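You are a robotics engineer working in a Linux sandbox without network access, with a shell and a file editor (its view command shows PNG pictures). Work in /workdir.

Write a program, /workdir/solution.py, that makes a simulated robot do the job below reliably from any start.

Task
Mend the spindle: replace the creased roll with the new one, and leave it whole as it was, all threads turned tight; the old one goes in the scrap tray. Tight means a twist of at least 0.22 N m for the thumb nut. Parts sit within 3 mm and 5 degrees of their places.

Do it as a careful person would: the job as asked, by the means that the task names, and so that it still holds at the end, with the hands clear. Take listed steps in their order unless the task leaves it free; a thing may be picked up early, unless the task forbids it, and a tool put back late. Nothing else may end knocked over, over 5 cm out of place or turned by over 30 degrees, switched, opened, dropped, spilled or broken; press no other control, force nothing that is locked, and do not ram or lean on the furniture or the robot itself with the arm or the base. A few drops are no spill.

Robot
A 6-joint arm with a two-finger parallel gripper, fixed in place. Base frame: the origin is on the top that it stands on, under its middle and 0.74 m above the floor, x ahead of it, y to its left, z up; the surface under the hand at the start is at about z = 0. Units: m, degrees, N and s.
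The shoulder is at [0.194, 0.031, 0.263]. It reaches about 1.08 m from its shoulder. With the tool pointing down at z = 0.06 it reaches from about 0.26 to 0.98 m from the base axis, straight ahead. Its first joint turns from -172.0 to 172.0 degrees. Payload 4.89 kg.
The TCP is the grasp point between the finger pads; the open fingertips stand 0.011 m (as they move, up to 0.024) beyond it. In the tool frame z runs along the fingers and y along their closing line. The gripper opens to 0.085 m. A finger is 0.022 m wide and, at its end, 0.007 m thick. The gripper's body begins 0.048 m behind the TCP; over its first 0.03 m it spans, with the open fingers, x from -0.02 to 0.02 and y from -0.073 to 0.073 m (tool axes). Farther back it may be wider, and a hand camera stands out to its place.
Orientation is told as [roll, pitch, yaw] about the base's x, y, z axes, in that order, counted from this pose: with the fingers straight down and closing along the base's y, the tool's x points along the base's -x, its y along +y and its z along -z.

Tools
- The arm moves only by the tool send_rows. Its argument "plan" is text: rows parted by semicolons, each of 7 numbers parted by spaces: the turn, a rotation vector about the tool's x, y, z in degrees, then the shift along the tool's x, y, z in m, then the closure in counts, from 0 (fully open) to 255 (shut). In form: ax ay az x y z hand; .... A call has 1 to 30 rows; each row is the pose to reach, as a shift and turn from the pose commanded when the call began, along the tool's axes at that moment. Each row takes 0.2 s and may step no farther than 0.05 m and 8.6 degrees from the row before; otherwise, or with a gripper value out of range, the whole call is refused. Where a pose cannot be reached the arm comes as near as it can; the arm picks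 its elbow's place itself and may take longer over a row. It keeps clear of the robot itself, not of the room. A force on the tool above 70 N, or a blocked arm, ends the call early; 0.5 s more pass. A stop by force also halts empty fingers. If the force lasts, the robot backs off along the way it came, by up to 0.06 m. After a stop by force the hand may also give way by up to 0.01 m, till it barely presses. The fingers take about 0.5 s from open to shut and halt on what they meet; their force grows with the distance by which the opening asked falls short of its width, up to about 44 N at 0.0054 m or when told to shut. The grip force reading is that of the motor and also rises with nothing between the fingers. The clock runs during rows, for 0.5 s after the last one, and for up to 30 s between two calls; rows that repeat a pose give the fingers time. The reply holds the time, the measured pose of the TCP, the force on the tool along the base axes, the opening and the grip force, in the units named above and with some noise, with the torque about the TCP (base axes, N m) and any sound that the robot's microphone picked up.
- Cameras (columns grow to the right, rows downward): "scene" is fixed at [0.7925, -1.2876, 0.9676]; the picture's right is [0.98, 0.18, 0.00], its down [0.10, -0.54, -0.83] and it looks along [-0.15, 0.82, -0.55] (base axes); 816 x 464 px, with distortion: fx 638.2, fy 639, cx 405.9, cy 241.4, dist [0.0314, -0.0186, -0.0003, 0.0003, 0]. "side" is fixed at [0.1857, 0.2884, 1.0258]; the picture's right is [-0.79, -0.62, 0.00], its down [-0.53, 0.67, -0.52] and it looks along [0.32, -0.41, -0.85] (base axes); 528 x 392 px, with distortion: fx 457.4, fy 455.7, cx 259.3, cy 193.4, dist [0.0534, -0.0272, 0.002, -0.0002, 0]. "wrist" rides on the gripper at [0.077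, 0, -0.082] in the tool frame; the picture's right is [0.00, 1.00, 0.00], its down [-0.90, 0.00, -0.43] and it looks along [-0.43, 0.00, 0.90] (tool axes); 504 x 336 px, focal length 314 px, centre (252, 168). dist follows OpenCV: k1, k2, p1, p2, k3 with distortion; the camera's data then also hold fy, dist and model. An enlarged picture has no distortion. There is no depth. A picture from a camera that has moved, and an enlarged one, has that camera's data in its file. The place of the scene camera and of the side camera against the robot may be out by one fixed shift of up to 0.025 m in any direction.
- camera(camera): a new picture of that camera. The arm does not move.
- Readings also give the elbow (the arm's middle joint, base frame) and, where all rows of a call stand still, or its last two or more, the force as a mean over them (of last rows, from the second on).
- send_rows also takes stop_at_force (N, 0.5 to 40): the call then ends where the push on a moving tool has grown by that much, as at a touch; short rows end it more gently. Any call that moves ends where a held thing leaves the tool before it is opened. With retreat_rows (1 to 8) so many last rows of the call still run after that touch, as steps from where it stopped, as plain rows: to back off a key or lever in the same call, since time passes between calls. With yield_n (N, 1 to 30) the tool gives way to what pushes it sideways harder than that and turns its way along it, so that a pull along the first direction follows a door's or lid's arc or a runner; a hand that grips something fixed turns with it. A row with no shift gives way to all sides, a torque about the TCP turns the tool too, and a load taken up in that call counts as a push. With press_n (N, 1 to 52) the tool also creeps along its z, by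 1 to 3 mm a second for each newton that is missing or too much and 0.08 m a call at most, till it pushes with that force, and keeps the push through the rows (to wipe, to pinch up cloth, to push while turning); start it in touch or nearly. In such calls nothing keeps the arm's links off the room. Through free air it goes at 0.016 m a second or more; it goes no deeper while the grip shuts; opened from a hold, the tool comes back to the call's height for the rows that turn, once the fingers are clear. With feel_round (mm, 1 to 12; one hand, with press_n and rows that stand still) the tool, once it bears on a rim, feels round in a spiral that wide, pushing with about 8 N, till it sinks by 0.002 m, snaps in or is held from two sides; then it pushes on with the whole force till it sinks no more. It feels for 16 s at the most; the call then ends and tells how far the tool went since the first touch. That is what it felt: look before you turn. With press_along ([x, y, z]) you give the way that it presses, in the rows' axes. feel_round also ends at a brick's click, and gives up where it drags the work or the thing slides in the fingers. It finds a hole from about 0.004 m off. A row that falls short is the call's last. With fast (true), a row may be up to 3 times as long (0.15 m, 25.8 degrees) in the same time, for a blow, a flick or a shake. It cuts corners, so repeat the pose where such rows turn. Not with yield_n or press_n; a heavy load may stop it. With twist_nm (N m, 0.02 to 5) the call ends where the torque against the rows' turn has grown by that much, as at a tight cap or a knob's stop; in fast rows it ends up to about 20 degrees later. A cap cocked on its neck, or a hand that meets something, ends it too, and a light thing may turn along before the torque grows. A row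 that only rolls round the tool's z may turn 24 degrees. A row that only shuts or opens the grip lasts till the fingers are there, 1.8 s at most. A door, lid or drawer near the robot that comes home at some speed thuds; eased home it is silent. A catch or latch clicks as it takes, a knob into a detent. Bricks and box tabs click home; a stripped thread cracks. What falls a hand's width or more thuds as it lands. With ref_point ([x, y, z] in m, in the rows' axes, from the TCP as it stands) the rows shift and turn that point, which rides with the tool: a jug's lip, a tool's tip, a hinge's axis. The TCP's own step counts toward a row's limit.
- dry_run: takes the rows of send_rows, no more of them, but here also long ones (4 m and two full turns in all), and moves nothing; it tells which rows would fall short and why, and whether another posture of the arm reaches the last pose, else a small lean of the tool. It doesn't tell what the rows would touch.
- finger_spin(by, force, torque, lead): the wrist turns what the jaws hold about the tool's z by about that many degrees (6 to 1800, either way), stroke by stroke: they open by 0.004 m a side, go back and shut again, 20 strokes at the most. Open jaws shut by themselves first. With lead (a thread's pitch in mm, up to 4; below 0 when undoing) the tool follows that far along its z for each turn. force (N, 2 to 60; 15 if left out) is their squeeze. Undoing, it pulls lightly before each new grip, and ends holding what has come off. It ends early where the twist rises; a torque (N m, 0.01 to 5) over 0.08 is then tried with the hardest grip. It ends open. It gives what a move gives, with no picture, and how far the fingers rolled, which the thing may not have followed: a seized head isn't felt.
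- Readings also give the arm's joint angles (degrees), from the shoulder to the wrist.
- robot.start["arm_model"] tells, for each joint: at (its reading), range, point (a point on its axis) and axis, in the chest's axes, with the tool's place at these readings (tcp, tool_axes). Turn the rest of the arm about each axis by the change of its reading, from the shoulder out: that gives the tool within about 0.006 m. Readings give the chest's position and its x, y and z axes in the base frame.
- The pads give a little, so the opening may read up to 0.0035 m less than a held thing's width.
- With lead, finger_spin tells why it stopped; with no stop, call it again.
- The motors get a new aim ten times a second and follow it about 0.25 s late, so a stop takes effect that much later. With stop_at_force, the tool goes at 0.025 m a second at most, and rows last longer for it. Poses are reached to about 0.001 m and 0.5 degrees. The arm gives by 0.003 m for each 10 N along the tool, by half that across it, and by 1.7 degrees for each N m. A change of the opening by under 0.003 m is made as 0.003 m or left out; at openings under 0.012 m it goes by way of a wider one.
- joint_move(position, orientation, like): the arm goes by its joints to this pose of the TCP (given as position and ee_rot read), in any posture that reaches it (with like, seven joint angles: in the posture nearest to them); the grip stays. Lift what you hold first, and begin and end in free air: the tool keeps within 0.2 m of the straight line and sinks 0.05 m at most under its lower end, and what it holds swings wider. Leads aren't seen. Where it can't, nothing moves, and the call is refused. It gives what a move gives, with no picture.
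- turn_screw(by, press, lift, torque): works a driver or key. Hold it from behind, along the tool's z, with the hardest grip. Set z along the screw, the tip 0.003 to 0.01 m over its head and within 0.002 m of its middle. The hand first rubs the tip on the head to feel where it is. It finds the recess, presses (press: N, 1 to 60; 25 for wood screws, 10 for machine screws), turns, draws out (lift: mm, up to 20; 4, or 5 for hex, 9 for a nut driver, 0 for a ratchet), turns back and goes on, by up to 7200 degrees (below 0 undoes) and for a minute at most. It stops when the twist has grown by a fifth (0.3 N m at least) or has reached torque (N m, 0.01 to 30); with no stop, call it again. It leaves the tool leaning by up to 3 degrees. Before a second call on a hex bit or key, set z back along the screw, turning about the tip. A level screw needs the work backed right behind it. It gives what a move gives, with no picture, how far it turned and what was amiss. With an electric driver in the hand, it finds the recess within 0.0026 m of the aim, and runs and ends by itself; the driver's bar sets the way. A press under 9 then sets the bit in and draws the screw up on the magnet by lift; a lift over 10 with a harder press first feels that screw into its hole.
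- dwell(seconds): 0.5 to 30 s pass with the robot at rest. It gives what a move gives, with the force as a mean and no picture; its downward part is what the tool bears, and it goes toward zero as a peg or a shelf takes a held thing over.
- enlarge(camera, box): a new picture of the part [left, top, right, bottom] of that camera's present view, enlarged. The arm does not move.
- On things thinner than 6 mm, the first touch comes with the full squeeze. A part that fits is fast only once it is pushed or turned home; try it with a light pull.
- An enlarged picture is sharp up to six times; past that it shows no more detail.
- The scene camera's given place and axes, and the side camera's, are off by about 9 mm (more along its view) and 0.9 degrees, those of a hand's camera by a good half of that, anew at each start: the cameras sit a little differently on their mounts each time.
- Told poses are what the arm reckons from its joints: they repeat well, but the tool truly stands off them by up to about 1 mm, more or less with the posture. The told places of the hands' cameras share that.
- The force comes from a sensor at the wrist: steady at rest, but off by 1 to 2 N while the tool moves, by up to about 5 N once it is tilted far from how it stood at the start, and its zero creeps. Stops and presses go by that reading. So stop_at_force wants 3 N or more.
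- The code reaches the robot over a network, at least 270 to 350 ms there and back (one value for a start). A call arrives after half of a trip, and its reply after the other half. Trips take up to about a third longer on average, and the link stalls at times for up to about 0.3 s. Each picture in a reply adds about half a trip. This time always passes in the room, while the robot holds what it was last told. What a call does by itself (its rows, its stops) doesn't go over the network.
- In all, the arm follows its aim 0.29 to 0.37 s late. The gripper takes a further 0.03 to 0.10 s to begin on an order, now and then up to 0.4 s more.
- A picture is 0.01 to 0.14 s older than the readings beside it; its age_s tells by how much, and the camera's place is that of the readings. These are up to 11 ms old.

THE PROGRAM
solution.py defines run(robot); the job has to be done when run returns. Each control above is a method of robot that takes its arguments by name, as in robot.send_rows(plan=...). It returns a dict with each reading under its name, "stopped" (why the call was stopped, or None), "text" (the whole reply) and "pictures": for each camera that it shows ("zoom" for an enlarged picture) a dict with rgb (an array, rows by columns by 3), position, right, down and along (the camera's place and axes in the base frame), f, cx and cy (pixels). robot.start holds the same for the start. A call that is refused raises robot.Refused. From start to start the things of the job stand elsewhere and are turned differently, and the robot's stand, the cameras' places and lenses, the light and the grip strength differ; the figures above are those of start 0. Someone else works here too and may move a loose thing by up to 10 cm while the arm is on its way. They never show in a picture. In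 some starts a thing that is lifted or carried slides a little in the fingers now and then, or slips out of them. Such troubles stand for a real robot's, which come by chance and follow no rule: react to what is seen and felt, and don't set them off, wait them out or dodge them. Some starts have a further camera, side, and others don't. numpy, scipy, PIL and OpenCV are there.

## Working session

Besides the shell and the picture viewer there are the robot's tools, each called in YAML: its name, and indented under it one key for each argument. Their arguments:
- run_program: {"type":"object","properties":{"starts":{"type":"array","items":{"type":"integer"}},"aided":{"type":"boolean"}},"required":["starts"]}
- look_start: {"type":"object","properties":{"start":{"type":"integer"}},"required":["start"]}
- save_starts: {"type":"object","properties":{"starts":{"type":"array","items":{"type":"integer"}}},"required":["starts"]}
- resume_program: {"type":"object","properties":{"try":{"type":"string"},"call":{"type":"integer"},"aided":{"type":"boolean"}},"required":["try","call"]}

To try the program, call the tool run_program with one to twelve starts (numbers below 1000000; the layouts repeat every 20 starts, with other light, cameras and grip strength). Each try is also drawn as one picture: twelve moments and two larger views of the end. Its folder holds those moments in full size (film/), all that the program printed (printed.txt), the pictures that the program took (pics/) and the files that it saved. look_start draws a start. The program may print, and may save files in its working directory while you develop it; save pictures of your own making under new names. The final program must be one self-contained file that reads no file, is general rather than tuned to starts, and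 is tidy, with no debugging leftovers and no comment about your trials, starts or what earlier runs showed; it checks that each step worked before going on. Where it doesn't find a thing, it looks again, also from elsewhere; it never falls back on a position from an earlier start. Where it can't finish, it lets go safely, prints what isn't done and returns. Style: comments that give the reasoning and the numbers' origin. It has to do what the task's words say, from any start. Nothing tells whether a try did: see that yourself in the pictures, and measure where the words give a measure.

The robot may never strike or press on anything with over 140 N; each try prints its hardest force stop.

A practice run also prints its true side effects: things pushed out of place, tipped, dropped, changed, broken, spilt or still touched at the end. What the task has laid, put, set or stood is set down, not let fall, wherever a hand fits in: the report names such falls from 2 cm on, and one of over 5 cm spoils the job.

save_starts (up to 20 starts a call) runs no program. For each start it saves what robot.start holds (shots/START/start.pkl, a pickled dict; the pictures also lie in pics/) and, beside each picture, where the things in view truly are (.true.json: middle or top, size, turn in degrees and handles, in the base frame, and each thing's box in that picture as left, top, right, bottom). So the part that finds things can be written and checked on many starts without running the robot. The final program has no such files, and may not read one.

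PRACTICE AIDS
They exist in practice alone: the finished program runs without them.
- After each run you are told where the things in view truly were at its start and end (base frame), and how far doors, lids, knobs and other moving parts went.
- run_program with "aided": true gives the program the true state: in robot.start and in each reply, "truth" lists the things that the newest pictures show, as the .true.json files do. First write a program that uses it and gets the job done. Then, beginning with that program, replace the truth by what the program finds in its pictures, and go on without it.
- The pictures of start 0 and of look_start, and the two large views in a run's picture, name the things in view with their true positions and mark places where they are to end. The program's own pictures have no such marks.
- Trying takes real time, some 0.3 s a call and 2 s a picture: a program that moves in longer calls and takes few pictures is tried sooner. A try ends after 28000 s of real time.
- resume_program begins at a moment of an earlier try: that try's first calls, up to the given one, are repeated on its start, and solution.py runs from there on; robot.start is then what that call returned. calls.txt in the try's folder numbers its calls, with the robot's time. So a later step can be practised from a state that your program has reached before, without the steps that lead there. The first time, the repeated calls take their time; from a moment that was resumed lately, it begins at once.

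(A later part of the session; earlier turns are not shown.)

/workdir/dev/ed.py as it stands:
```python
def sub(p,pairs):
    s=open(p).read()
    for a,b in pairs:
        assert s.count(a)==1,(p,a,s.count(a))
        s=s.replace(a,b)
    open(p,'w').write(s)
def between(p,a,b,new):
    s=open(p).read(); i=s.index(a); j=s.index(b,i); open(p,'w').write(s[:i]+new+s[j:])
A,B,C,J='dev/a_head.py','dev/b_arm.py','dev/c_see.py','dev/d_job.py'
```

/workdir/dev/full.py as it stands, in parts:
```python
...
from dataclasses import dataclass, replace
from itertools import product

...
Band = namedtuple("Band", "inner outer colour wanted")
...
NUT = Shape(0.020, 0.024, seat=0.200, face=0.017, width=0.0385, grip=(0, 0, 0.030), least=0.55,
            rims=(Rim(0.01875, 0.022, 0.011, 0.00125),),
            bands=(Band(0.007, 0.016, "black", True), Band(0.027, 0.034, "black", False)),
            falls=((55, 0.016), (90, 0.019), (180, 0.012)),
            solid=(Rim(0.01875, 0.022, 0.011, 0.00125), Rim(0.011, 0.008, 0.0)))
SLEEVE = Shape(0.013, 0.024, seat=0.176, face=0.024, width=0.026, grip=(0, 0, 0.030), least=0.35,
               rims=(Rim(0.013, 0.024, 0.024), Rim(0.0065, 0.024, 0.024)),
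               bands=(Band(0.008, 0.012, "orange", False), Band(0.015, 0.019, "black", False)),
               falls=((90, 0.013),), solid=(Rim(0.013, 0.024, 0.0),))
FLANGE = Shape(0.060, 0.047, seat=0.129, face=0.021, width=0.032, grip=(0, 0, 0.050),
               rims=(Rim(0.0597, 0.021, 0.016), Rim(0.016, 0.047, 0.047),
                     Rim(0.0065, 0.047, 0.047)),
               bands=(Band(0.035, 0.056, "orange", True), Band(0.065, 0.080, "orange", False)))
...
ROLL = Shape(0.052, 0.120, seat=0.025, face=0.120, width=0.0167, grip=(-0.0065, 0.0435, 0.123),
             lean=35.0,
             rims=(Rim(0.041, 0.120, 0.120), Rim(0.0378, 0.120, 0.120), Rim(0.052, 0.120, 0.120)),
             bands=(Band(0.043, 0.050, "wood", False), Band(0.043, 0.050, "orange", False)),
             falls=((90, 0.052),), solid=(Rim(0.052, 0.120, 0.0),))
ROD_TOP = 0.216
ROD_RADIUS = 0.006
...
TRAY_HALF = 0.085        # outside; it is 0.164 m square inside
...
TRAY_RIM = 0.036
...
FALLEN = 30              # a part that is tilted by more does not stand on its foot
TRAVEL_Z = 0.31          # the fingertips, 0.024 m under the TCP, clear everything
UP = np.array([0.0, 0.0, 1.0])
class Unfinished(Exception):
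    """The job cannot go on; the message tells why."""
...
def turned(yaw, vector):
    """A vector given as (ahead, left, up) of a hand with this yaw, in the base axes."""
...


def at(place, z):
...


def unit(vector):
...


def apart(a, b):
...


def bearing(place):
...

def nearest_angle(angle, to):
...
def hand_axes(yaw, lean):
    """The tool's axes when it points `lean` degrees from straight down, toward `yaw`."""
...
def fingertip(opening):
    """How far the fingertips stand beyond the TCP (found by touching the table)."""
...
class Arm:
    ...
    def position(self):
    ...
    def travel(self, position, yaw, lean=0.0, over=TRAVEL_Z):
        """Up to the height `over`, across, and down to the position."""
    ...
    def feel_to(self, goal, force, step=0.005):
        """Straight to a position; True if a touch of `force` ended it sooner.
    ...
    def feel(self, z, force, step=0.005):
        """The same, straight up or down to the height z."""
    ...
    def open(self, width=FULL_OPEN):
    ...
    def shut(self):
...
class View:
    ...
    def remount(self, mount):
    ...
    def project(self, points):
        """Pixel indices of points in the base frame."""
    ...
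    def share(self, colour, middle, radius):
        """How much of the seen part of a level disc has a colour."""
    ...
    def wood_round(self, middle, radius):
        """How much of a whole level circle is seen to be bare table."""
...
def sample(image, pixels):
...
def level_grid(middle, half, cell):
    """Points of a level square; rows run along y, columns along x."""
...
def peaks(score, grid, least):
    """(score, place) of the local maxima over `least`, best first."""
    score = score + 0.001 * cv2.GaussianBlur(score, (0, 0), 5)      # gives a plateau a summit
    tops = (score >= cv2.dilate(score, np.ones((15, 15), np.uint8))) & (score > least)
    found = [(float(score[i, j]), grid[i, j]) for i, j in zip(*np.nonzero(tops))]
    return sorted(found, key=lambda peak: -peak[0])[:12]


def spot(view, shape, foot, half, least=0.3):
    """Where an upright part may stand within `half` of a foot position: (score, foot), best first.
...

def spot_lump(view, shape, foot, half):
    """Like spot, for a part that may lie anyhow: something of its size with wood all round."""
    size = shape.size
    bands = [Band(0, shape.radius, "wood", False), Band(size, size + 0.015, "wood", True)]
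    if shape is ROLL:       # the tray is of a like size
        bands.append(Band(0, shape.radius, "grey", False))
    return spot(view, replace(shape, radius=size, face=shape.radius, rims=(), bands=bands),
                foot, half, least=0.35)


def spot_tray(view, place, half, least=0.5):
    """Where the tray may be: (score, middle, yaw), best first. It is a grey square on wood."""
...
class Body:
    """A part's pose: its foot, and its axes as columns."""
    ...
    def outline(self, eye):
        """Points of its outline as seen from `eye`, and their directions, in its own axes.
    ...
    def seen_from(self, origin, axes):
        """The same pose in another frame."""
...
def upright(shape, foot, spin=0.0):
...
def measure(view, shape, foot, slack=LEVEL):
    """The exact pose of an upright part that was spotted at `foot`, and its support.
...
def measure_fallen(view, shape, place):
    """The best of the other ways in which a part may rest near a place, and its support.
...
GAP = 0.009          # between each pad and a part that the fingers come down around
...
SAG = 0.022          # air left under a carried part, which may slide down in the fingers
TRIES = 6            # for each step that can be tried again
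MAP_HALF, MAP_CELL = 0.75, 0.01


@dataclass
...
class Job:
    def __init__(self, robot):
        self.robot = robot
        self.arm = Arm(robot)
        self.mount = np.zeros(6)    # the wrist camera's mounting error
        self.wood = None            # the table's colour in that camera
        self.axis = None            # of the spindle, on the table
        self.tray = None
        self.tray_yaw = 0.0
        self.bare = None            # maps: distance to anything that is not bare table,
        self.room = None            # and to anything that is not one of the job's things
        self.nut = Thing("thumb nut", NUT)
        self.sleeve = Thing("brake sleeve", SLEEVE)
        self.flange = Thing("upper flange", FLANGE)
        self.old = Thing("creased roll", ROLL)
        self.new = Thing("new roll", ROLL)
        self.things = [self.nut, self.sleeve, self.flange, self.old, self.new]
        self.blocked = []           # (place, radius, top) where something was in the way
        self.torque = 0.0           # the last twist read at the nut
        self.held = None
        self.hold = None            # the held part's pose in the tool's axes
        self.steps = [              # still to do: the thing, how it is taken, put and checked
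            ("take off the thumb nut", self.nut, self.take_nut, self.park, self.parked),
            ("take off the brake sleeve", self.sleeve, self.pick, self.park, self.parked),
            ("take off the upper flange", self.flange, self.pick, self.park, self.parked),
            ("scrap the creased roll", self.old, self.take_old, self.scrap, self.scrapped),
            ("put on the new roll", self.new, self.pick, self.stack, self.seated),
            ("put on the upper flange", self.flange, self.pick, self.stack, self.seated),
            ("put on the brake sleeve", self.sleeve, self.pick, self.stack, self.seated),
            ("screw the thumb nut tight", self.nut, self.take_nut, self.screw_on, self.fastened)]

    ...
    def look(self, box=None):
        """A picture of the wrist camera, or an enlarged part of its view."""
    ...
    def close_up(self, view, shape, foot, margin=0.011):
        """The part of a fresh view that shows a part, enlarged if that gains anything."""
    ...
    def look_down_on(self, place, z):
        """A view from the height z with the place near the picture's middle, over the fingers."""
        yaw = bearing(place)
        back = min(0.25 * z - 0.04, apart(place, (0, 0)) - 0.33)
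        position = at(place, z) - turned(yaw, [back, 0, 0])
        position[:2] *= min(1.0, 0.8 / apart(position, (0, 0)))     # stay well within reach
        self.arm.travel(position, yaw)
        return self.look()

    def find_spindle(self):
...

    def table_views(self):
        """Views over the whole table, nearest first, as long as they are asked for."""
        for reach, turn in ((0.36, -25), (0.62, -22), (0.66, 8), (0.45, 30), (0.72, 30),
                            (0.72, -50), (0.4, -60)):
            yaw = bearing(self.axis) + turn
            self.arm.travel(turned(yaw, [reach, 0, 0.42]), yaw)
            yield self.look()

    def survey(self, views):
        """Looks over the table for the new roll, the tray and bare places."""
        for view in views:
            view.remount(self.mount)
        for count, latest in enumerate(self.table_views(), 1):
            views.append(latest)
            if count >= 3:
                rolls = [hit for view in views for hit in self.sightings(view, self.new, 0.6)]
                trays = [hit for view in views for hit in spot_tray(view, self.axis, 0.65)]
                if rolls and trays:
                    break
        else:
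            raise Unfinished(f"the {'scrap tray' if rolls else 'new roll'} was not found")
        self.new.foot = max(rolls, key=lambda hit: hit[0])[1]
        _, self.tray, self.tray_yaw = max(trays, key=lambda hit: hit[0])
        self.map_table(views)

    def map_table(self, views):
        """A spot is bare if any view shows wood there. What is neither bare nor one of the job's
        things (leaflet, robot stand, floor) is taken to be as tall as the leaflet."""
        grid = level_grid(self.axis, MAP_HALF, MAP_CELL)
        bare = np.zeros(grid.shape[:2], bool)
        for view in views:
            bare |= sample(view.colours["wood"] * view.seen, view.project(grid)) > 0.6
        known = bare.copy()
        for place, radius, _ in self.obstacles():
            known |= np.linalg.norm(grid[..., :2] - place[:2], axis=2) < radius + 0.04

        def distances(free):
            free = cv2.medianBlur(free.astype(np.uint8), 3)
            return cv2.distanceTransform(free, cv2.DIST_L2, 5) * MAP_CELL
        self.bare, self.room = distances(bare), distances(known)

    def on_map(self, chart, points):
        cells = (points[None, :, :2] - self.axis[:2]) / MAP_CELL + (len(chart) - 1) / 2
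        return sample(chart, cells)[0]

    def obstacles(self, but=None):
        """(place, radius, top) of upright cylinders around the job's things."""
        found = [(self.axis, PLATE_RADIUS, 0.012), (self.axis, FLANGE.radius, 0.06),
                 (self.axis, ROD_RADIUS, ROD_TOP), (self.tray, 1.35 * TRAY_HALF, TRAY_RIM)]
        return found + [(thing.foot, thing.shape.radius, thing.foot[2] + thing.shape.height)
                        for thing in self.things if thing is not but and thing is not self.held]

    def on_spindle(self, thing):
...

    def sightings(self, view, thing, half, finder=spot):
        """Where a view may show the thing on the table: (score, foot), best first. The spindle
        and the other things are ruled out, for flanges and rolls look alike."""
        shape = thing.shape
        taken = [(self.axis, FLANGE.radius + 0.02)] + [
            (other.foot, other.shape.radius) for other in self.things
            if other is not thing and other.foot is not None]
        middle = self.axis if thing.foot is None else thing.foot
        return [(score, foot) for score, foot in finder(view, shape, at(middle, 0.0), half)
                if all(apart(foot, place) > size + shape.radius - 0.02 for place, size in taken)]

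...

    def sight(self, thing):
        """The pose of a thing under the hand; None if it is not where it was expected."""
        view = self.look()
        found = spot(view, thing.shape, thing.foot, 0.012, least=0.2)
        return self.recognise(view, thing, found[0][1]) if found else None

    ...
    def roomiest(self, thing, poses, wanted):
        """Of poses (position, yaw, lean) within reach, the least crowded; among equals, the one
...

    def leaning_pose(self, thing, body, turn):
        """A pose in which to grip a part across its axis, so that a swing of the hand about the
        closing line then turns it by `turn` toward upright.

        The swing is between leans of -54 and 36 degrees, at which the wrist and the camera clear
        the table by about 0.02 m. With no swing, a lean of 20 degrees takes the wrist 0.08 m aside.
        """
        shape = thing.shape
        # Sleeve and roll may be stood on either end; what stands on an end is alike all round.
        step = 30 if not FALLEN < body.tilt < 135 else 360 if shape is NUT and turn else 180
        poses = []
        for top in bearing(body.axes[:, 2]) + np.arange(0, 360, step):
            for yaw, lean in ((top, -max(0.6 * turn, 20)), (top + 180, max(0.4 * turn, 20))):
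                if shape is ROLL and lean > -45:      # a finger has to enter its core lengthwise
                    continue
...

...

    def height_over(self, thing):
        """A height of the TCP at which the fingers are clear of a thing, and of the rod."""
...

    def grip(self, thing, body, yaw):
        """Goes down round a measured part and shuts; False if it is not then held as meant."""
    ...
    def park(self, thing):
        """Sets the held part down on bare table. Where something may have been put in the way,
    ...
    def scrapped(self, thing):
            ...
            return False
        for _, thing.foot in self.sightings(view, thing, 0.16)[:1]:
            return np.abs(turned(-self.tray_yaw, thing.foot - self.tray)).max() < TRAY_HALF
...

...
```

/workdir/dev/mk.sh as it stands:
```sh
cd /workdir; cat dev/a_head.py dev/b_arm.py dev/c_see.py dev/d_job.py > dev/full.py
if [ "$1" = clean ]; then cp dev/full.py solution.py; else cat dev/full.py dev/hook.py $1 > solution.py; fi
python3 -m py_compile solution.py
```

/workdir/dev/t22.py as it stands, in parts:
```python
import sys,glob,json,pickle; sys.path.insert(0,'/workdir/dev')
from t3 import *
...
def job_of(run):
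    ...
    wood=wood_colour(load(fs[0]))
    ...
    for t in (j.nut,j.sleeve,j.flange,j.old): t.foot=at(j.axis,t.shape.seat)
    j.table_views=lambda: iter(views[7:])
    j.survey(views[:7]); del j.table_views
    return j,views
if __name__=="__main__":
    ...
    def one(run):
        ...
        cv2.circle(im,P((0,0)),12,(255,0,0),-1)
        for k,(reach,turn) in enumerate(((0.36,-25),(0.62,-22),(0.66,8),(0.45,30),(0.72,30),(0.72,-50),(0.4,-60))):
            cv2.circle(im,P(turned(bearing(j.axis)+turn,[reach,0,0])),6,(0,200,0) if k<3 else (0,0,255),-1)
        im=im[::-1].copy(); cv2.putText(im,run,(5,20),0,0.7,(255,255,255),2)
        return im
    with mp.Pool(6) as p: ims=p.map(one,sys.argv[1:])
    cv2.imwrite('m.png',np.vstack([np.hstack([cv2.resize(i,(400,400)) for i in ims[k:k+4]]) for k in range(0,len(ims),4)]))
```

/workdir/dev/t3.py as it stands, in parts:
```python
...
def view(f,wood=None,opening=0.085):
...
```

View /workdir/m.png

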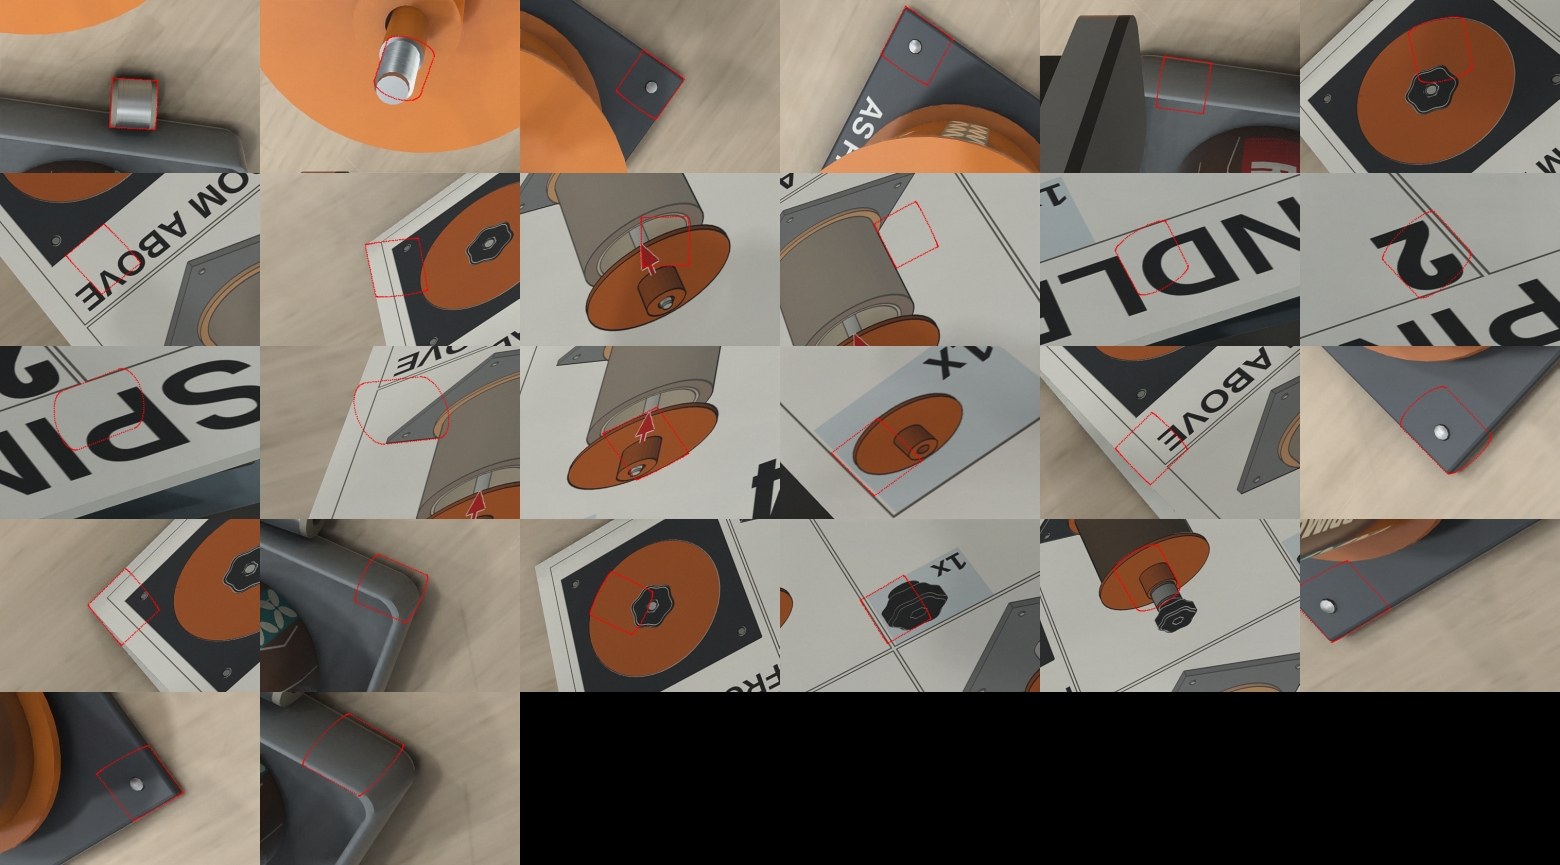

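```bash
cd /workdir; grep -h "recognise" runs/03[3-9]*/log.txt runs/04*/log.txt | grep -E "sup \[[0-9.]+, [0-9.]+\]" | sed -E 's/^\[[0-9]+\] recognise //' | cut -c1-130 | awk '{ if ($0 ~ /NONE/) {n++; match($0,/, 0\.[0-9]+\]/); v=substr($0,RSTART+2,RLENGTH-3); if (v>0.5) print} else print } END {print n" NONE"}'
cat > dev/t24.py <<'E'
import sys,glob; sys.path.insert(0,'/workdir/dev')
from t22 import *
import full
j,_=job_of('042_start108'); T=np.array([0.751,-0.154,0])
for n in (215,217,220,222,234,261,274):
    v=view(f'runs/042_start108/pics/{n}_wrist.png',j.wood,0.044); v.remount(j.mount)
    size=SLEEVE.size
    bands=[Band(0,SLEEVE.radius,"wood",False),Band(size,size+0.015,"wood",True)]
    for half in (0.03,0.6):
        h=spot(v,replace(SLEEVE,radius=size,face=SLEEVE.radius,rims=(),bands=bands),T,half,least=0.15)
        print(n,half,[(round(s,2),np.round((f-T)[:2]*1e3).astype(int).tolist(),int(j.on_map(j.bare,f[None])[0]*100)) for s,f in h])
    print('   up',[(round(s,2),np.round((f-T)[:2]*1e3).astype(int).tolist()) for s,f in spot(v,SLEEVE,T,0.6)])
E
python3 dev/t24.py
```

```text
thumb nut at [ 0.33  -0.437  0.   ] sup [0.49, 0.45] tilt 0 head 0 err [-4.3  5.8  0. ] tilt 0 yaw -44.0
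thumb nut at [ 0.445 -0.412  0.   ] sup [0.48, 0.37] tilt 0 head 0 err [-4.6  6.   0. ] tilt 0 yaw -41.0
thumb nut at [0.301 0.432 0.   ] sup [0.11, 0.53] tilt 90 head 44 err [-131.9  -44.7    7. ] tilt 0 yaw 47.0
brake sleeve at [ 0.644 -0.15   0.   ] sup [0.09, 0.5] tilt 90 head 135 err [ 1.564e+02  1.353e+02 -1.000e-01] tilt 90 yaw -82.0
brake sleeve at [ 0.489 -0.274  0.   ] sup [0.19, 0.55] tilt 93 head 11 err [-0.2  6.5  0.6] tilt 90 yaw -82.0
thumb nut at [ 0.474 -0.475  0.   ] sup [0.64, 0.35] tilt 0 head 0 err [-0.1 -1.5  0. ] tilt 0 yaw -42.0
thumb nut at [0.686 0.026 0.   ] sup [0.11, 0.56] tilt 92 head 127 err [ 193.6  122.9 -192.7] tilt 0 yaw -95.0
thumb nut at [ 0.633 -0.025  0.   ] sup [0.11, 0.42] tilt 86 head -68 err [ 144.1   66.9 -193.3] tilt 0 yaw -95.0
thumb nut at [ 0.816 -0.14   0.   ] sup [0.2, 0.83] NONE
thumb nut at [ 0.823 -0.026  0.   ] sup [0.21, 0.6] NONE
thumb nut at [0.593 0.077 0.   ] sup [0.15, 0.6] NONE
thumb nut at [0.689 0.019 0.   ] sup [0.2, 0.75] NONE
thumb nut at [ 0.784 -0.245  0.   ] sup [0.19, 0.54] NONE
thumb nut at [0.947 0.102 0.   ] sup [0.18, 0.71] NONE
thumb nut at [0.576 0.248 0.   ] sup [0.17, 0.8] NONE
thumb nut at [ 0.344 -0.455  0.   ] sup [0.62, 0.38] tilt 0 head 0 err [0.9 0.4 0. ] tilt 0 yaw -45.0
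thumb nut at [ 0.334 -0.446  0.   ] sup [0.67, 0.34] tilt 0 head 0 err [ 1.1 -0.7  0. ] tilt 0 yaw -44.0
brake sleeve at [0.336 0.499 0.   ] sup [0.2, 0.83] tilt 90 head 4 err [-0.4  0.1 -0. ] tilt 90 yaw 94.0
brake sleeve at [0.343 0.5   0.   ] sup [0.19, 0.92] tilt 90 head -176 err [-0.5  0.1 -0.2] tilt 90 yaw 94.0
new roll at [ 0.667 -0.417  0.   ] sup [0.62, 0.47] tilt 0 head 0 err [-0.9  1.4  0. ] tilt 0 yaw -77.0
thumb nut at [ 0.644 -0.122  0.   ] sup [0.26, 0.6] tilt 45 head -17 err [-0.1  0.3 -0.3] tilt 47 yaw -48.0
thumb nut at [ 0.642 -0.122  0.   ] sup [0.28, 0.68] tilt 45 head -17 err [ 0.1  0.3 -0.1] tilt 47 yaw -48.0
thumb nut at [ 0.473 -0.332  0.   ] sup [0.36, 0.91] tilt 180 head 86 err [-0.3  0.2  0.3] tilt 180 yaw -86.0
thumb nut at [ 0.473 -0.331  0.   ] sup [0.37, 0.9] tilt 180 head 69 err [-0.4  0.1  0.4] tilt 180 yaw -86.0
thumb nut at [ 0.474 -0.333  0.   ] sup [0.33, 0.91] tilt 179 head 91 err [-0.1  0.2  0.6] tilt 180 yaw -86.0
thumb nut at [ 0.473 -0.333  0.   ] sup [0.36, 0.91] tilt 180 head 77 err [-0.3  0.2  0.3] tilt 180 yaw -86.0
thumb nut at [ 0.572 -0.33   0.   ] sup [0.37, 0.81] tilt 179 head 148 err [-0.2  0.5  1.4] tilt 180 yaw 2.0
thumb nut at [ 0.561 -0.36   0.   ] sup [0.27, 0.59] tilt 90 head -35 err [ 0.5  0.7 -0.7] tilt 90 yaw 55.0
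thumb nut at [ 0.556 -0.357  0.   ] sup [0.31, 0.61] tilt 90 head -35 err [ 0.5  0.2 -0.8] tilt 90 yaw 55.0
thumb nut at [ 0.652 -0.366  0.   ] sup [0.33, 0.79] tilt 179 head 122 err [-0.5  0.3 -0.1] tilt 179 yaw 179.0
thumb nut at [ 0.473 -0.331  0.   ] sup [0.21, 0.7] tilt 86 head 167 err [-0.6 -0.1 -1. ] tilt 90 yaw 78.0
thumb nut at [ 0.472 -0.33   0.   ] sup [0.22, 0.68] tilt 86 head 167 err [-0.6 -0.1 -1.1] tilt 90 yaw 78.0
new roll at [ 0.558 -0.353  0.   ] sup [0.62, 0.64] tilt 0 head 0 err [-0.6  1.9  0. ] tilt 0 yaw -34.0
new roll at [ 0.58  -0.523  0.   ] sup [0.67, 0.52] tilt 0 head 0 err [ 0.  -0.7  0. ] tilt 0 yaw 91.0
78 NONE
215 0.03 [(0.39, [4, -1], 1)]
215 0.6 [(0.89, [-125, 267], 0), (0.83, [-302, -183], 13), (0.53, [-195, 91], 0), (0.45, [-14, -82], 1), (0.39, [-57, -29], 5), (0.38, [-199, -84], 0), (0.38, [-115, 77], 4), (0.38, [5, -2], 1), (0.38, [-151, -99], 3), (0.38, [-79, 55], 5), (0.38, [-142, 82], 2), (0.35, [-257, -22], 0)]
   up [(0.42, [-96, -21]), (0.35, [-130, 261]), (0.34, [75, -48]), (0.33, [-19, 2]), (0.32, [-113, -15]), (0.32, [108, -58]), (0.3, [-195, 93])]
217 0.03 [(0.44, [-9, -4], 2)]
217 0.6 [(0.56, [-123, 266], 0), (0.56, [-278, 3], 0), (0.53, [-14, -89], 1), (0.44, [-9, -3], 2), (0.44, [63, 46], 1), (0.44, [137, 17], 0), (0.43, [-53, 343], 0), (0.43, [33, 34], 1), (0.39, [-117, 122], 7), (0.39, [-144, 135], 6), (0.38, [-226, 123], 3), (0.38, [-255, 87], 3)]
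   up [(0.46, [-149, 98]), (0.37, [72, -38]), (0.37, [-158, 77]), (0.34, [-17, -3])]
220 0.03 [(0.41, [8, 4], 1)]
220 0.6 [(0.53, [108, -151], 0), (0.51, [39, 39], 1), (0.48, [-106, 7], 0), (0.48, [-12, -86], 0), (0.42, [-278, 9], 0), (0.41, [7, 3], 1), (0.39, [-226, -132], 5), (0.38, [-283, -79], 5), (0.38, [-187, -135], 5), (0.38, [-288, -36], 2), (0.38, [-118, -91], 4), (0.38, [-106, -43], 2)]
   up [(0.41, [-202, -98]), (0.35, [-15, 5]), (0.31, [67, -55]), (0.31, [-197, -75])]
222 0.03 [(0.34, [7, 4], 1)]
222 0.6 [(0.83, [-303, -183], 14), (0.57, [-125, 271], 0), (0.57, [-195, 91], 0), (0.56, [-74, 329], 0), (0.54, [-178, 317], 0), (0.52, [77, 348], 0), (0.46, [-278, 5], 0), (0.41, [33, 34], 1), (0.4, [194, -12], 0), (0.4, [110, 315], 0), (0.39, [156, 5], 0), (0.39, [-62, -34], 5)]
   up [(0.39, [-19, 3]), (0.35, [-105, -45]), (0.35, [72, -48]), (0.33, [-118, -38])]
234 0.03 [(0.49, [7, 12], 2)]
234 0.6 [(0.56, [-195, 94], 0), (0.55, [307, 125], 0), (0.55, [117, -158], 0), (0.55, [-123, 274], 0), (0.5, [147, 286], 0), (0.48, [9, 12], 1), (0.48, [-108, 10], 0), (0.47, [-14, -84], 1), (0.43, [2, -110], 0), (0.43, [-137, 38], 0), (0.41, [15, 514], 0), (0.39, [31, 463], 0)]
   up [(0.57, [-134, 334]), (0.4, [-63, 374]), (0.39, [-108, 413]), (0.38, [-19, 9]), (0.35, [-187, 465]), (0.33, [-46, 355]), (0.32, [51, -48]), (0.3, [7, 489])]
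261 0.03 [(0.47, [3, 11], 2)]
261 0.6 [(0.58, [-106, 9], 0), (0.57, [-137, 43], 0), (0.57, [-122, 276], 0), (0.53, [-130, -15], 0), (0.5, [45, 46], 1), (0.48, [98, 339], 0), (0.48, [3, 10], 2), (0.46, [125, 312], 0), (0.42, [-17, 391], 0), (0.42, [134, -130], 0), (0.41, [91, -111], 0), (0.4, [-10, -82], 0)]
   up [(0.37, [27, 525]), (0.3, [-79, 348])]
274 0.03 [(0.5, [-6, 14], 3)]
274 0.6 [(0.59, [-111, 10], 0), (0.56, [-199, 98], 0), (0.51, [35, 47], 1), (0.5, [-6, 14], 3), (0.5, [-123, 273], 0), (0.42, [72, 439], 0), (0.41, [-375, 492], 0), (0.39, [-263, 392], 0), (0.37, [53, 379], 0), (0.37, [-4, 435], 0), (0.36, [88, 33], 0), (0.35, [-195, 332], 0)]
   up [(0.45, [-127, 322]), (0.4, [-225, 497]), (0.39, [-173, 432]), (0.36, [-303, 555]), (0.33, [-27, 15]), (0.33, [-322, 586]), (0.33, [42, 434]), (0.32, [-414, 526]), (0.31, [-25, 326]), (0.3, [-374, 553]), (0.3, [-71, 372])]
```

```bash
cd /workdir; python3 dev/t23.py 042_start108 n 222 | cut -c1-100; grep -l "sup \[0.2, 0.83\] NONE" runs/*/log.txt; python3 dev/t23.py 042_start111 r 159 | cut -c1-100
```

```text
223 [ 0.735 -0.154  0.   ] up 0.20 fallen 0.43 wood 0.50 room 0.29 bare 0.03 inner wood 0.36 [ 0.747
225 [ 0.65  -0.202  0.   ] up 0.22 fallen 0.34 wood 0.00 room 0.32 bare 0.03 inner wood 0.02 [ 0.645
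227 [ 0.557 -0.063  0.   ] up 0.10 fallen 0.31 wood 0.61 room 0.20 bare 0.00 inner wood 0.42 [ 0.545
229 [ 0.473 -0.151  0.   ] up 0.16 fallen 0.50 wood 0.25 room 0.23 bare 0.02 inner wood 0.67 [ 0.449
231 [ 0.742 -0.235  0.   ] up 0.12 fallen 0.27 wood 0.25 room 0.35 bare 0.01 inner wood 0.10 [ 0.739
235 [0.617 0.18  0.   ] up 0.19 fallen 0.31 wood 0.00 room 0.00 bare 0.00 inner wood 0.00 [0.612 0.1
237 [0.689 0.222 0.   ] up 0.20 fallen 0.34 wood 0.00 room 0.00 bare 0.00 inner wood 0.00 [0.689 0.2
241 [0.631 0.118 0.   ] up 0.26 fallen 0.40 wood 0.53 room 0.00 bare 0.00 inner wood 0.23 [0.637 0.1
243 [0.722 0.256 0.   ] up 0.22 fallen 0.40 wood 0.42 room 0.00 bare 0.00 inner wood 0.03 [0.727 0.2
246 [0.667 0.264 0.   ] up 0.31 fallen 0.28 wood 0.39 room 0.00 bare 0.00 inner wood 0.56 [0.679 0.2
250 [0.513 0.471 0.   ] up 0.23 fallen 0.30 wood 0.00 room 0.00 bare 0.00 inner wood 0.00 [0.505 0.4
252 [0.439 0.492 0.   ] up 0.27 fallen 0.29 wood 0.00 room 0.00 bare 0.00 inner wood 0.00 [0.442 0.4
254 [0.435 0.55  0.   ] up 0.36 fallen 0.22 wood 0.00 room 0.00 bare 0.00 inner wood 0.00 [0.433 0.5
256 [0.734 0.112 0.   ] up 0.10 fallen 0.35 wood 0.54 room 0.07 bare 0.06 inner wood 0.05 [0.722 0.1
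258 [0.746 0.163 0.   ] up 0.18 fallen 0.46 wood 0.26 room 0.05 bare 0.06 inner wood 0.14 [0.753 0.1
262 [0.78  0.374 0.   ] up 0.22 fallen 0.36 wood 0.03 room 0.00 bare 0.00 inner wood 0.00 [0.782 0.3
264 [0.671 0.195 0.   ] up 0.13 fallen 0.42 wood 0.27 room 0.00 bare 0.00 inner wood 0.01 [0.682 0.1
266 [ 0.644 -0.149  0.   ] up 0.13 fallen 0.25 wood 0.61 room 0.27 bare 0.01 inner wood 0.46 [ 0.647
268 [0.628 0.122 0.   ] up 0.16 fallen 0.38 wood 0.53 room 0.00 bare 0.00 inner wood 0.12 [0.635 0.1
271 [ 0.797 -0.112  0.   ] up 0.20 fallen 0.22 wood 0.52 room 0.24 bare 0.01 inner wood 0.22 [ 0.792
275 [0.627 0.167 0.   ] up 0.26 fallen 0.36 wood 0.00 room 0.00 bare 0.00 inner wood 0.00 [0.62  0.1
277 [0.527 0.343 0.   ] up 0.27 fallen 0.33 wood 0.00 room 0.00 bare 0.00 inner wood 0.00 [0.525 0.3
279 [0.578 0.278 0.   ] up 0.12 fallen 0.33 wood 0.05 room 0.00 bare 0.00 inner wood 0.01 [0.579 0.2
281 [ 0.633 -0.123  0.   ] up 0.09 fallen 0.29 wood 0.58 room 0.24 bare 0.01 inner wood 0.40 [ 0.637
283 [ 0.554 -0.061  0.   ] up 0.24 fallen 0.35 wood 0.54 room 0.19 bare 0.00 inner wood 0.13 [ 0.557
285 [ 0.791 -0.112  0.   ] up 0.14 fallen 0.37 wood 0.00 room 0.25 bare 0.00 inner wood 0.00 [ 0.8  
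runs/035_start76/log.txt
160 [ 0.659 -0.021  0.   ] up 0.07 fallen 0.44 wood 0.40 room 0.05 bare 0.04 inner wood 0.95 [ 0.599
162 [ 0.6   -0.014  0.   ] up 0.04 fallen 0.44 wood 0.29 room 0.07 bare 0.04 inner wood 0.97 [ 0.574
165 [ 0.692 -0.014  0.   ] up 0.04 fallen 0.45 wood 0.65 room 0.03 bare 0.00 inner wood 0.01 [0.706 
167 [ 0.611 -0.011  0.   ] up 0.05 fallen 0.39 wood 0.27 room 0.07 bare 0.04 inner wood 0.97 [ 0.572
169 [ 0.749 -0.006  0.   ] up 0.05 fallen 0.63 wood 0.44 room 0.01 bare 0.07 inner wood 1.00 [ 0.79 
173 [ 0.688 -0.364  0.   ] up 0.01 fallen 0.33 wood 0.73 room 0.36 bare 0.07 inner wood 0.88 [ 0.587
177 [ 0.617 -0.097  0.   ] up 0.03 fallen 0.36 wood 0.52 room 0.13 bare 0.03 inner wood 0.98 [ 0.584
182 [ 0.813 -0.276  0.   ] up 0.15 fallen 0.38 wood 0.43 room 0.28 bare 0.00 inner wood 0.11 [ 0.833
184 [ 0.881 -0.512  0.   ] up 0.01 fallen 0.40 wood 0.54 room 0.16 bare 0.14 inner wood 1.00 [ 0.898
192 [ 0.812 -0.192  0.   ] up 0.12 fallen 0.47 wood 0.48 room 0.21 bare 0.00 inner wood 0.02 [ 0.837
194 [0.711 0.034 0.   ] up 0.11 fallen 0.42 wood 0.66 room 0.00 bare 0.00 inner wood 0.06 [0.729 0.0
198 [0.719 0.041 0.   ] up 0.09 fallen 0.47 wood 0.17 room 0.00 bare 0.00 inner wood 0.42 [0.799 0.0
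203 [0.73  0.141 0.   ] up 0.16 fallen 0.51 wood 0.04 room 0.00 bare 0.00 inner wood 0.04 [0.721 0.1
205 [0.558 0.282 0.   ] up 0.09 fallen 0.29 wood 0.00 room 0.00 bare 0.00 inner wood 0.01 [0.547 0.3
207 [0.444 0.219 0.   ] up 0.07 fallen 0.62 wood 0.44 room 0.00 bare 0.00 inner wood 0.05 [0.472 0.2
209 [0.664 0.04  0.   ] up 0.14 fallen 0.62 wood 0.33 room 0.00 bare 0.00 inner wood 0.02 [0.653 0.0
211 [ 0.774 -0.105  0.   ] up 0.19 fallen 0.76 wood 0.58 room 0.11 bare 0.07 inner wood 1.00 [ 0.707
215 [ 0.793 -0.011  0.   ] up 0.06 fallen 0.24 wood 0.60 room 0.05 bare 0.07 inner wood 0.52 [0.839 
217 [ 0.814 -0.016  0.   ] up 0.02 fallen 0.22 wood 0.62 room 0.07 bare 0.04 inner wood 0.61 [ 0.782
219 [ 0.838 -0.018  0.   ] up 0.02 fallen 0.23 wood 0.60 room 0.08 bare 0.06 inner wood 0.48 [0.826 
221 [0.915 0.061 0.   ] up 0.03 fallen 0.55 wood 0.34 room 0.04 bare 0.04 inner wood 0.09 [0.896 0.0
228 [ 0.397 -0.479  0.   ] up 0.03 fallen 0.21 wood 0.80 room 0.08 bare 0.07 inner wood 0.99 [ 0.394
```

```bash
cd /workdir; cp -r dev dev_v1_backup 2>/dev/null; mv dev_v1_backup /tmp/; cat > /tmp/e.py <<'E'
import sys; sys.path.insert(0,'dev')
from ed import *
sub(C,[("key=lambda peak: -peak[0])[:12]","key=lambda peak: -peak[0])[:40]"),
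       ("foot, half, least=0.35)","foot, half)")])
sub(J,[
("""        self.room = None            # and to anything that is not one of the job's things
""","""        self.room = None            # and to anything that is not one of the job's things
        self.fence = None           # the corners of the area from which the hand may look
"""),
("""MAP_HALF, MAP_CELL = 0.75, 0.01
""","""MAP_HALF, MAP_CELL = 0.75, 0.01
NEARBY = 0.16        # a view is searched this far round its place: things are moved by up to 0.1 m
"""),
("""        position[:2] *= min(1.0, 0.8 / apart(position, (0, 0)))     # stay well within reach
""","""        position[:2] *= min(1.0, 0.8 / apart(position, (0, 0)))     # stay well within reach
        while self.fence is not None and cv2.pointPolygonTest(self.fence, position[:2], False) < 0:
            position[:2] += MAP_CELL * unit(self.fence.mean(axis=0) - position[:2])
"""),
])
between(J,"    def table_views(self):","    def on_map(self",'''    def survey(self, views):
        """Looks over the table for the new roll, the tray and bare places."""
        for view in views:
            view.remount(self.mount)
        for reach, turn in ((0.36, -25), (0.62, -22), (0.66, 8)):      # all close by the spindle
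            yaw = bearing(self.axis) + turn
            self.arm.travel(turned(yaw, [reach, 0, 0.42]), yaw)
            views.append(self.look())
        self.map_table(views)
        rolls, trays = [], []
        for more in chain([views[:]], ([view] for _, view in self.search(self.axis))):
            rolls += [hit for view in more for hit in self.sightings(view, self.new, self.axis, 0.6)]
            trays += [hit for view in more for hit in spot_tray(view, self.axis, 0.65)]
            if rolls and trays:
                break
        else:
            raise Unfinished(f"the {'scrap tray' if rolls else 'new roll'} was not found")
        self.new.foot = max(rolls, key=lambda hit: hit[0])[1]
        _, self.tray, self.tray_yaw = max(trays, key=lambda hit: hit[0])
        self.map_table(views)

    def map_table(self, views):
        """A spot is bare if any view shows wood there. What is neither bare nor one of the job's
        things (leaflet, robot stand, floor) is taken to be as tall as the leaflet."""
        grid = level_grid(self.axis, MAP_HALF, MAP_CELL)
        bare = np.zeros(grid.shape[:2], bool)
        for view in views:
            bare |= sample(view.colours["wood"] * view.seen, view.project(grid)) > 0.6
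        known = bare.copy()
        for place, radius, _ in self.obstacles():
            known |= np.linalg.norm(grid[..., :2] - place[:2], axis=2) < radius + 0.04

        def distances(free):
            free = cv2.medianBlur(free.astype(np.uint8), 3)
            return cv2.distanceTransform(free, cv2.DIST_L2, 5) * MAP_CELL
        # Wood that does not adjoin the spindle is a print or other furniture.
        _, patches = cv2.connectedComponents(np.uint8(distances(known) > 0))
        table = patches == patches[len(grid) // 2, len(grid) // 2]
        self.bare, self.room = distances(bare & table), distances(known & table)
        # A wall may stand just beyond the table, and the hand is 0.075 m in radius.
        inner = np.vstack([grid[self.room > 0.1], self.axis, np.zeros(3)])
        self.fence = cv2.convexHull(np.float32(inner[:, :2]))[:, 0]

''')
sub(J,[
("""        return found + [(thing.foot, thing.shape.radius, thing.foot[2] + thing.shape.height)
                        for thing in self.things if thing is not but and thing is not self.held]
""","""        if self.tray is not None:
            found.append((self.tray, 1.35 * TRAY_HALF, TRAY_RIM))
        return found + [(thing.foot, thing.shape.radius, thing.foot[2] + thing.shape.height)
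                        for thing in self.things
                        if thing.foot is not None and thing is not but and thing is not self.held]
"""),
("(self.axis, ROD_RADIUS, ROD_TOP), (self.tray, 1.35 * TRAY_HALF, TRAY_RIM)]","(self.axis, ROD_RADIUS, ROD_TOP)]"),
])
between(J,"    def sightings(self","    def sight(self",'''    def sightings(self, view, thing, place, half=NEARBY, finder=spot):
        """Where a view may show the thing on the table near a place: (score, foot), best first.
        The spindle and the other things are ruled out, for flanges and rolls look alike."""
        shape = thing.shape
        taken = [(self.axis, FLANGE.radius + 0.02)] + [
            (other.foot, other.shape.radius) for other in self.things
            if other is not thing and other.foot is not None]
        return [(score, foot) for score, foot in finder(view, shape, at(place, 0.0), half)
                if all(apart(foot, other) > size + shape.radius - 0.02 for other, size in taken)]

    def candidates(self, view, thing, place):
        """The likeliest feet of a thing, upright or fallen. It has to be on the mapped table or
        amid wood, and a mere lump counts only where the table was bare at first."""
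        for finder, chart in ((spot, self.room), (spot_lump, self.bare)):
            feet = [foot for _, foot in self.sightings(view, thing, place, finder=finder)
                    if self.on_map(chart, foot[None])[0] > 0
                    or view.wood_round(foot, thing.shape.size + 0.004) > OPEN]
            yield from feet[:3]

    def search(self, place):
        """(place, view of it), then the same for the table ever farther round, on demand."""
        yield place, self.look_down_on(place, TRAVEL_Z)
        others = level_grid(place, 2 * MAP_HALF, NEARBY).reshape(-1, 3)
        others = others[self.on_map(self.room, others) > 0]
        for other in sorted(others, key=lambda other: apart(other, place)):
            yield other, self.look_down_on(other, 0.36)

    def recognise(self, view, thing, foot):
        """The pose of a thing that a fresh view has spotted; None if it is something else."""
        shape = thing.shape
        body, support = measure(self.close_up(view, shape, foot), shape, foot)
        if support < 0.7 and shape.falls and not self.on_spindle(thing):
            fallen, more = measure_fallen(self.close_up(view, shape, foot, 0.028), shape, foot)
            # Among so many poses some fit by chance: a corner of the base plate gives half an
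            # outline. So a part that does not lie in the open has to show more than that.
            in_the_open = view.wood_round(fallen.middle, shape.size + 0.004) > OPEN
            if more > max(support, 0.45 if in_the_open else 0.6):
                return fallen
        return body if support > shape.least else None

    def confirm(self, thing, body):
        """A part's pose from a second place; None if it is not there. Prints on the leaflet
        resemble the parts, but they are over the table, so they seem to move."""
        place = at(body.middle, 0.0)
        view = self.look_down_on(place + turned(bearing(place), [0, 0.05, 0]), TRAVEL_Z)
        again = self.recognise(view, thing, place)
        return again if again is not None and apart(again.middle, place) < 0.008 else None

    def find(self, thing):
        """The pose of a thing on the table. The search starts where it last was."""
        thing.foot = at(thing.foot, 0.0)
        for place, view in self.search(thing.foot):
            body = next(filter(None, (self.recognise(view, thing, foot)
                                      for foot in self.candidates(view, thing, place))), None)
            if body is not None and (body.tilt > FALLEN or apart(body.foot, thing.foot) > 0.02):
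                body = self.confirm(thing, body)
            if body is not None:
                thing.foot = at(body.middle, 0.0)
                return body
        raise Unfinished(f"the {thing.name} was not found on the table")

    def find_tray(self):
        for place, view in self.search(self.tray):
            found = spot_tray(view, place, 0.2)
            if found:
                _, self.tray, self.tray_yaw = found[0]
                return
        raise Unfinished("the scrap tray was not found")

''')
sub(J,[("self.sightings(view, thing, 0.16)[:1]","self.sightings(view, thing, thing.foot)[:1]"),
("""TRIES = 6 ""","""OPEN = 0.65          # a part lies in the open if more than this share round it is bare wood
TRIES = 6 """)])
sub(A,[("from itertools import product","from itertools import chain, product")])
between(J,"    def leaning_pose(self","    def height_over(self",'''    def leaning_pose(self, thing, body, turn, view):
        """A pose in which to grip a part across its axis, so that a swing of the hand about the
        closing line then turns it by `turn` toward upright. The view has to show bare table
        where the fingers come down.

        The swing is between leans of -54 and 36 degrees, at which the wrist and the camera clear
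        the table by about 0.02 m. With no swing, a lean of 20 degrees takes the wrist 0.08 m aside.
        """
        shape = thing.shape
        # Sleeve and roll may be stood on either end; what stands on an end is alike all round.
        step = 30 if not FALLEN < body.tilt < 135 else 360 if shape is NUT and turn else 180
        if shape is SLEEVE and not turn:    # as long as it is wide, it can be moved by its ends
            step = min(step, 90)
        poses = []
        for top in bearing(body.axes[:, 2]) + np.arange(0, 360, step):
            beside = turned(top, [0, shape.width / 2 + GAP + 0.004, 0])
            if shape is not ROLL and min(view.share("wood", at(body.middle + side * beside, 0.0),
                                                    0.008) for side in (-1, 1)) < 0.5:
                continue
            for yaw, lean in ((top, -max(0.6 * turn, 20)), (top + 180, max(0.4 * turn, 20))):
                if shape is ROLL and lean > -45:      # a finger has to enter its core lengthwise
                    continue
                tips = (body.middle + turned(top, [max(0.002, shape.height / 2 - 0.017), 0, -0.005])
                        + turned(yaw, [0, shape.grip[1], 0]))
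                tips[2] = max(tips[2], 0.003 + 0.011 * abs(np.sin(np.radians(lean))))
                poses.append((tips - fingertip(shape.width) * hand_axes(yaw, lean)[:, 2],
                              nearest_angle(yaw, bearing(tips)), lean))
        return self.roomiest(thing, poses, bearing(body.middle))

    def fetch(self, thing, body):
        """Takes a fallen or cramped part with a leaning hand and parks it in the open. Where
        there is room, a fallen one is turned toward upright, by a quarter turn at most."""
        shape, arm = thing.shape, self.arm
        view = self.look_down_on(body.middle, TRAVEL_Z)
        turn = min(body.tilt, 90.0) if body.tilt > FALLEN else 0.0
        try:
            goal, yaw, lean = self.leaning_pose(thing, body, turn, view)
        except Unfinished:
            turn = 0.0
            goal, yaw, lean = self.leaning_pose(thing, body, turn, view)
        before = goal - 0.05 * hand_axes(yaw, lean)[:, 2]
        arm.open(shape.width + 2 * GAP)
        arm.travel(at(before, TRAVEL_Z), yaw, lean)
        if not (arm.feel_to(before, 4) or arm.feel_to(goal, 4, step=0.004)):
            arm.shut()
            if abs(arm.opening - shape.width) < 0.004:
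                axes = Rotation.from_euler("yz", [-np.sign(lean) * turn, yaw], degrees=True)
                foot = body.middle - axes.apply(UP * shape.height / 2)
                self.hold = Body(shape, foot, axes.as_matrix()).seen_from(arm.position, arm.axes)
                self.held, arm.held_width = thing, shape.width
                arm.feel_to(before, 10)       # away from whatever it lay against
                self.park(thing)
                return
            arm.open(shape.width + 2 * GAP)
        arm.feel_to(before, 10)
        arm.feel(TRAVEL_Z, 10)

''')
E
python3 /tmp/e.py; sh dev/mk.sh; awk 'length>100' dev/full.py; grep -n "table_views" dev/full.py
```

```text
            rolls += [hit for view in more for hit in self.sightings(view, self.new, self.axis, 0.6)]
```

```bash
cd /workdir; cat > /tmp/e.py <<'E'
import sys; sys.path.insert(0,'dev')
from ed import *
between(J,"        for more in chain(","        else:\n            raise Unfinished(f\"the {'scrap",'''        further = (view for _, view in self.search(self.axis))
        for count, view in enumerate(chain(views, further), 1):
            rolls += self.sightings(view, self.new, self.axis, 0.6)
            trays += spot_tray(view, self.axis, 0.65)
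            if rolls and trays and count >= len(views):
                break
''')
sub('dev/t22.py',[("""    j.table_views=lambda: iter(views[7:])
    j.survey(views[:7]); del j.table_views
""","""    it=iter(views[7:]); j.look=lambda: next(it); j.arm.travel=lambda *a,**k:None
    for v in views: v.remount(j.mount)
    j.survey(views[:7]); del j.look
"""),
("""        for k,(reach,turn) in enumerate(((0.36,-25),(0.62,-22),(0.66,8),(0.45,30),(0.72,30),(0.72,-50),(0.4,-60))):
            cv2.circle(im,P(turned(bearing(j.axis)+turn,[reach,0,0])),6,(0,200,0) if k<3 else (0,0,255),-1)
""","""        cv2.polylines(im,[np.int32([P(p) for p in j.fence])],True,(0,200,0),2)
        j.look=lambda:None; j.arm.travel=lambda p,*a,**k:cv2.circle(im,P(p),5,(0,0,255),-1)
        list(j.search(j.axis))
"""),
("cv2.resize(i,(400,400)) for i in ims[k:k+4]]) for k in range(0,len(ims),4)","cv2.resize(i,(260,260),interpolation=cv2.INTER_AREA) for i in ims[k:k+6]]) for k in range(0,len(ims),6)"),("mp.Pool(6)","mp.Pool(2)")])
E
python3 /tmp/e.py; sh dev/mk.sh; awk 'length>100' dev/full.py; time python3 dev/t22.py $(cd runs; ls -d 033_* 035_* 040_*)
```

```text
real	4m10.631s
user	6m51.414s
sys	0m12.688s
```

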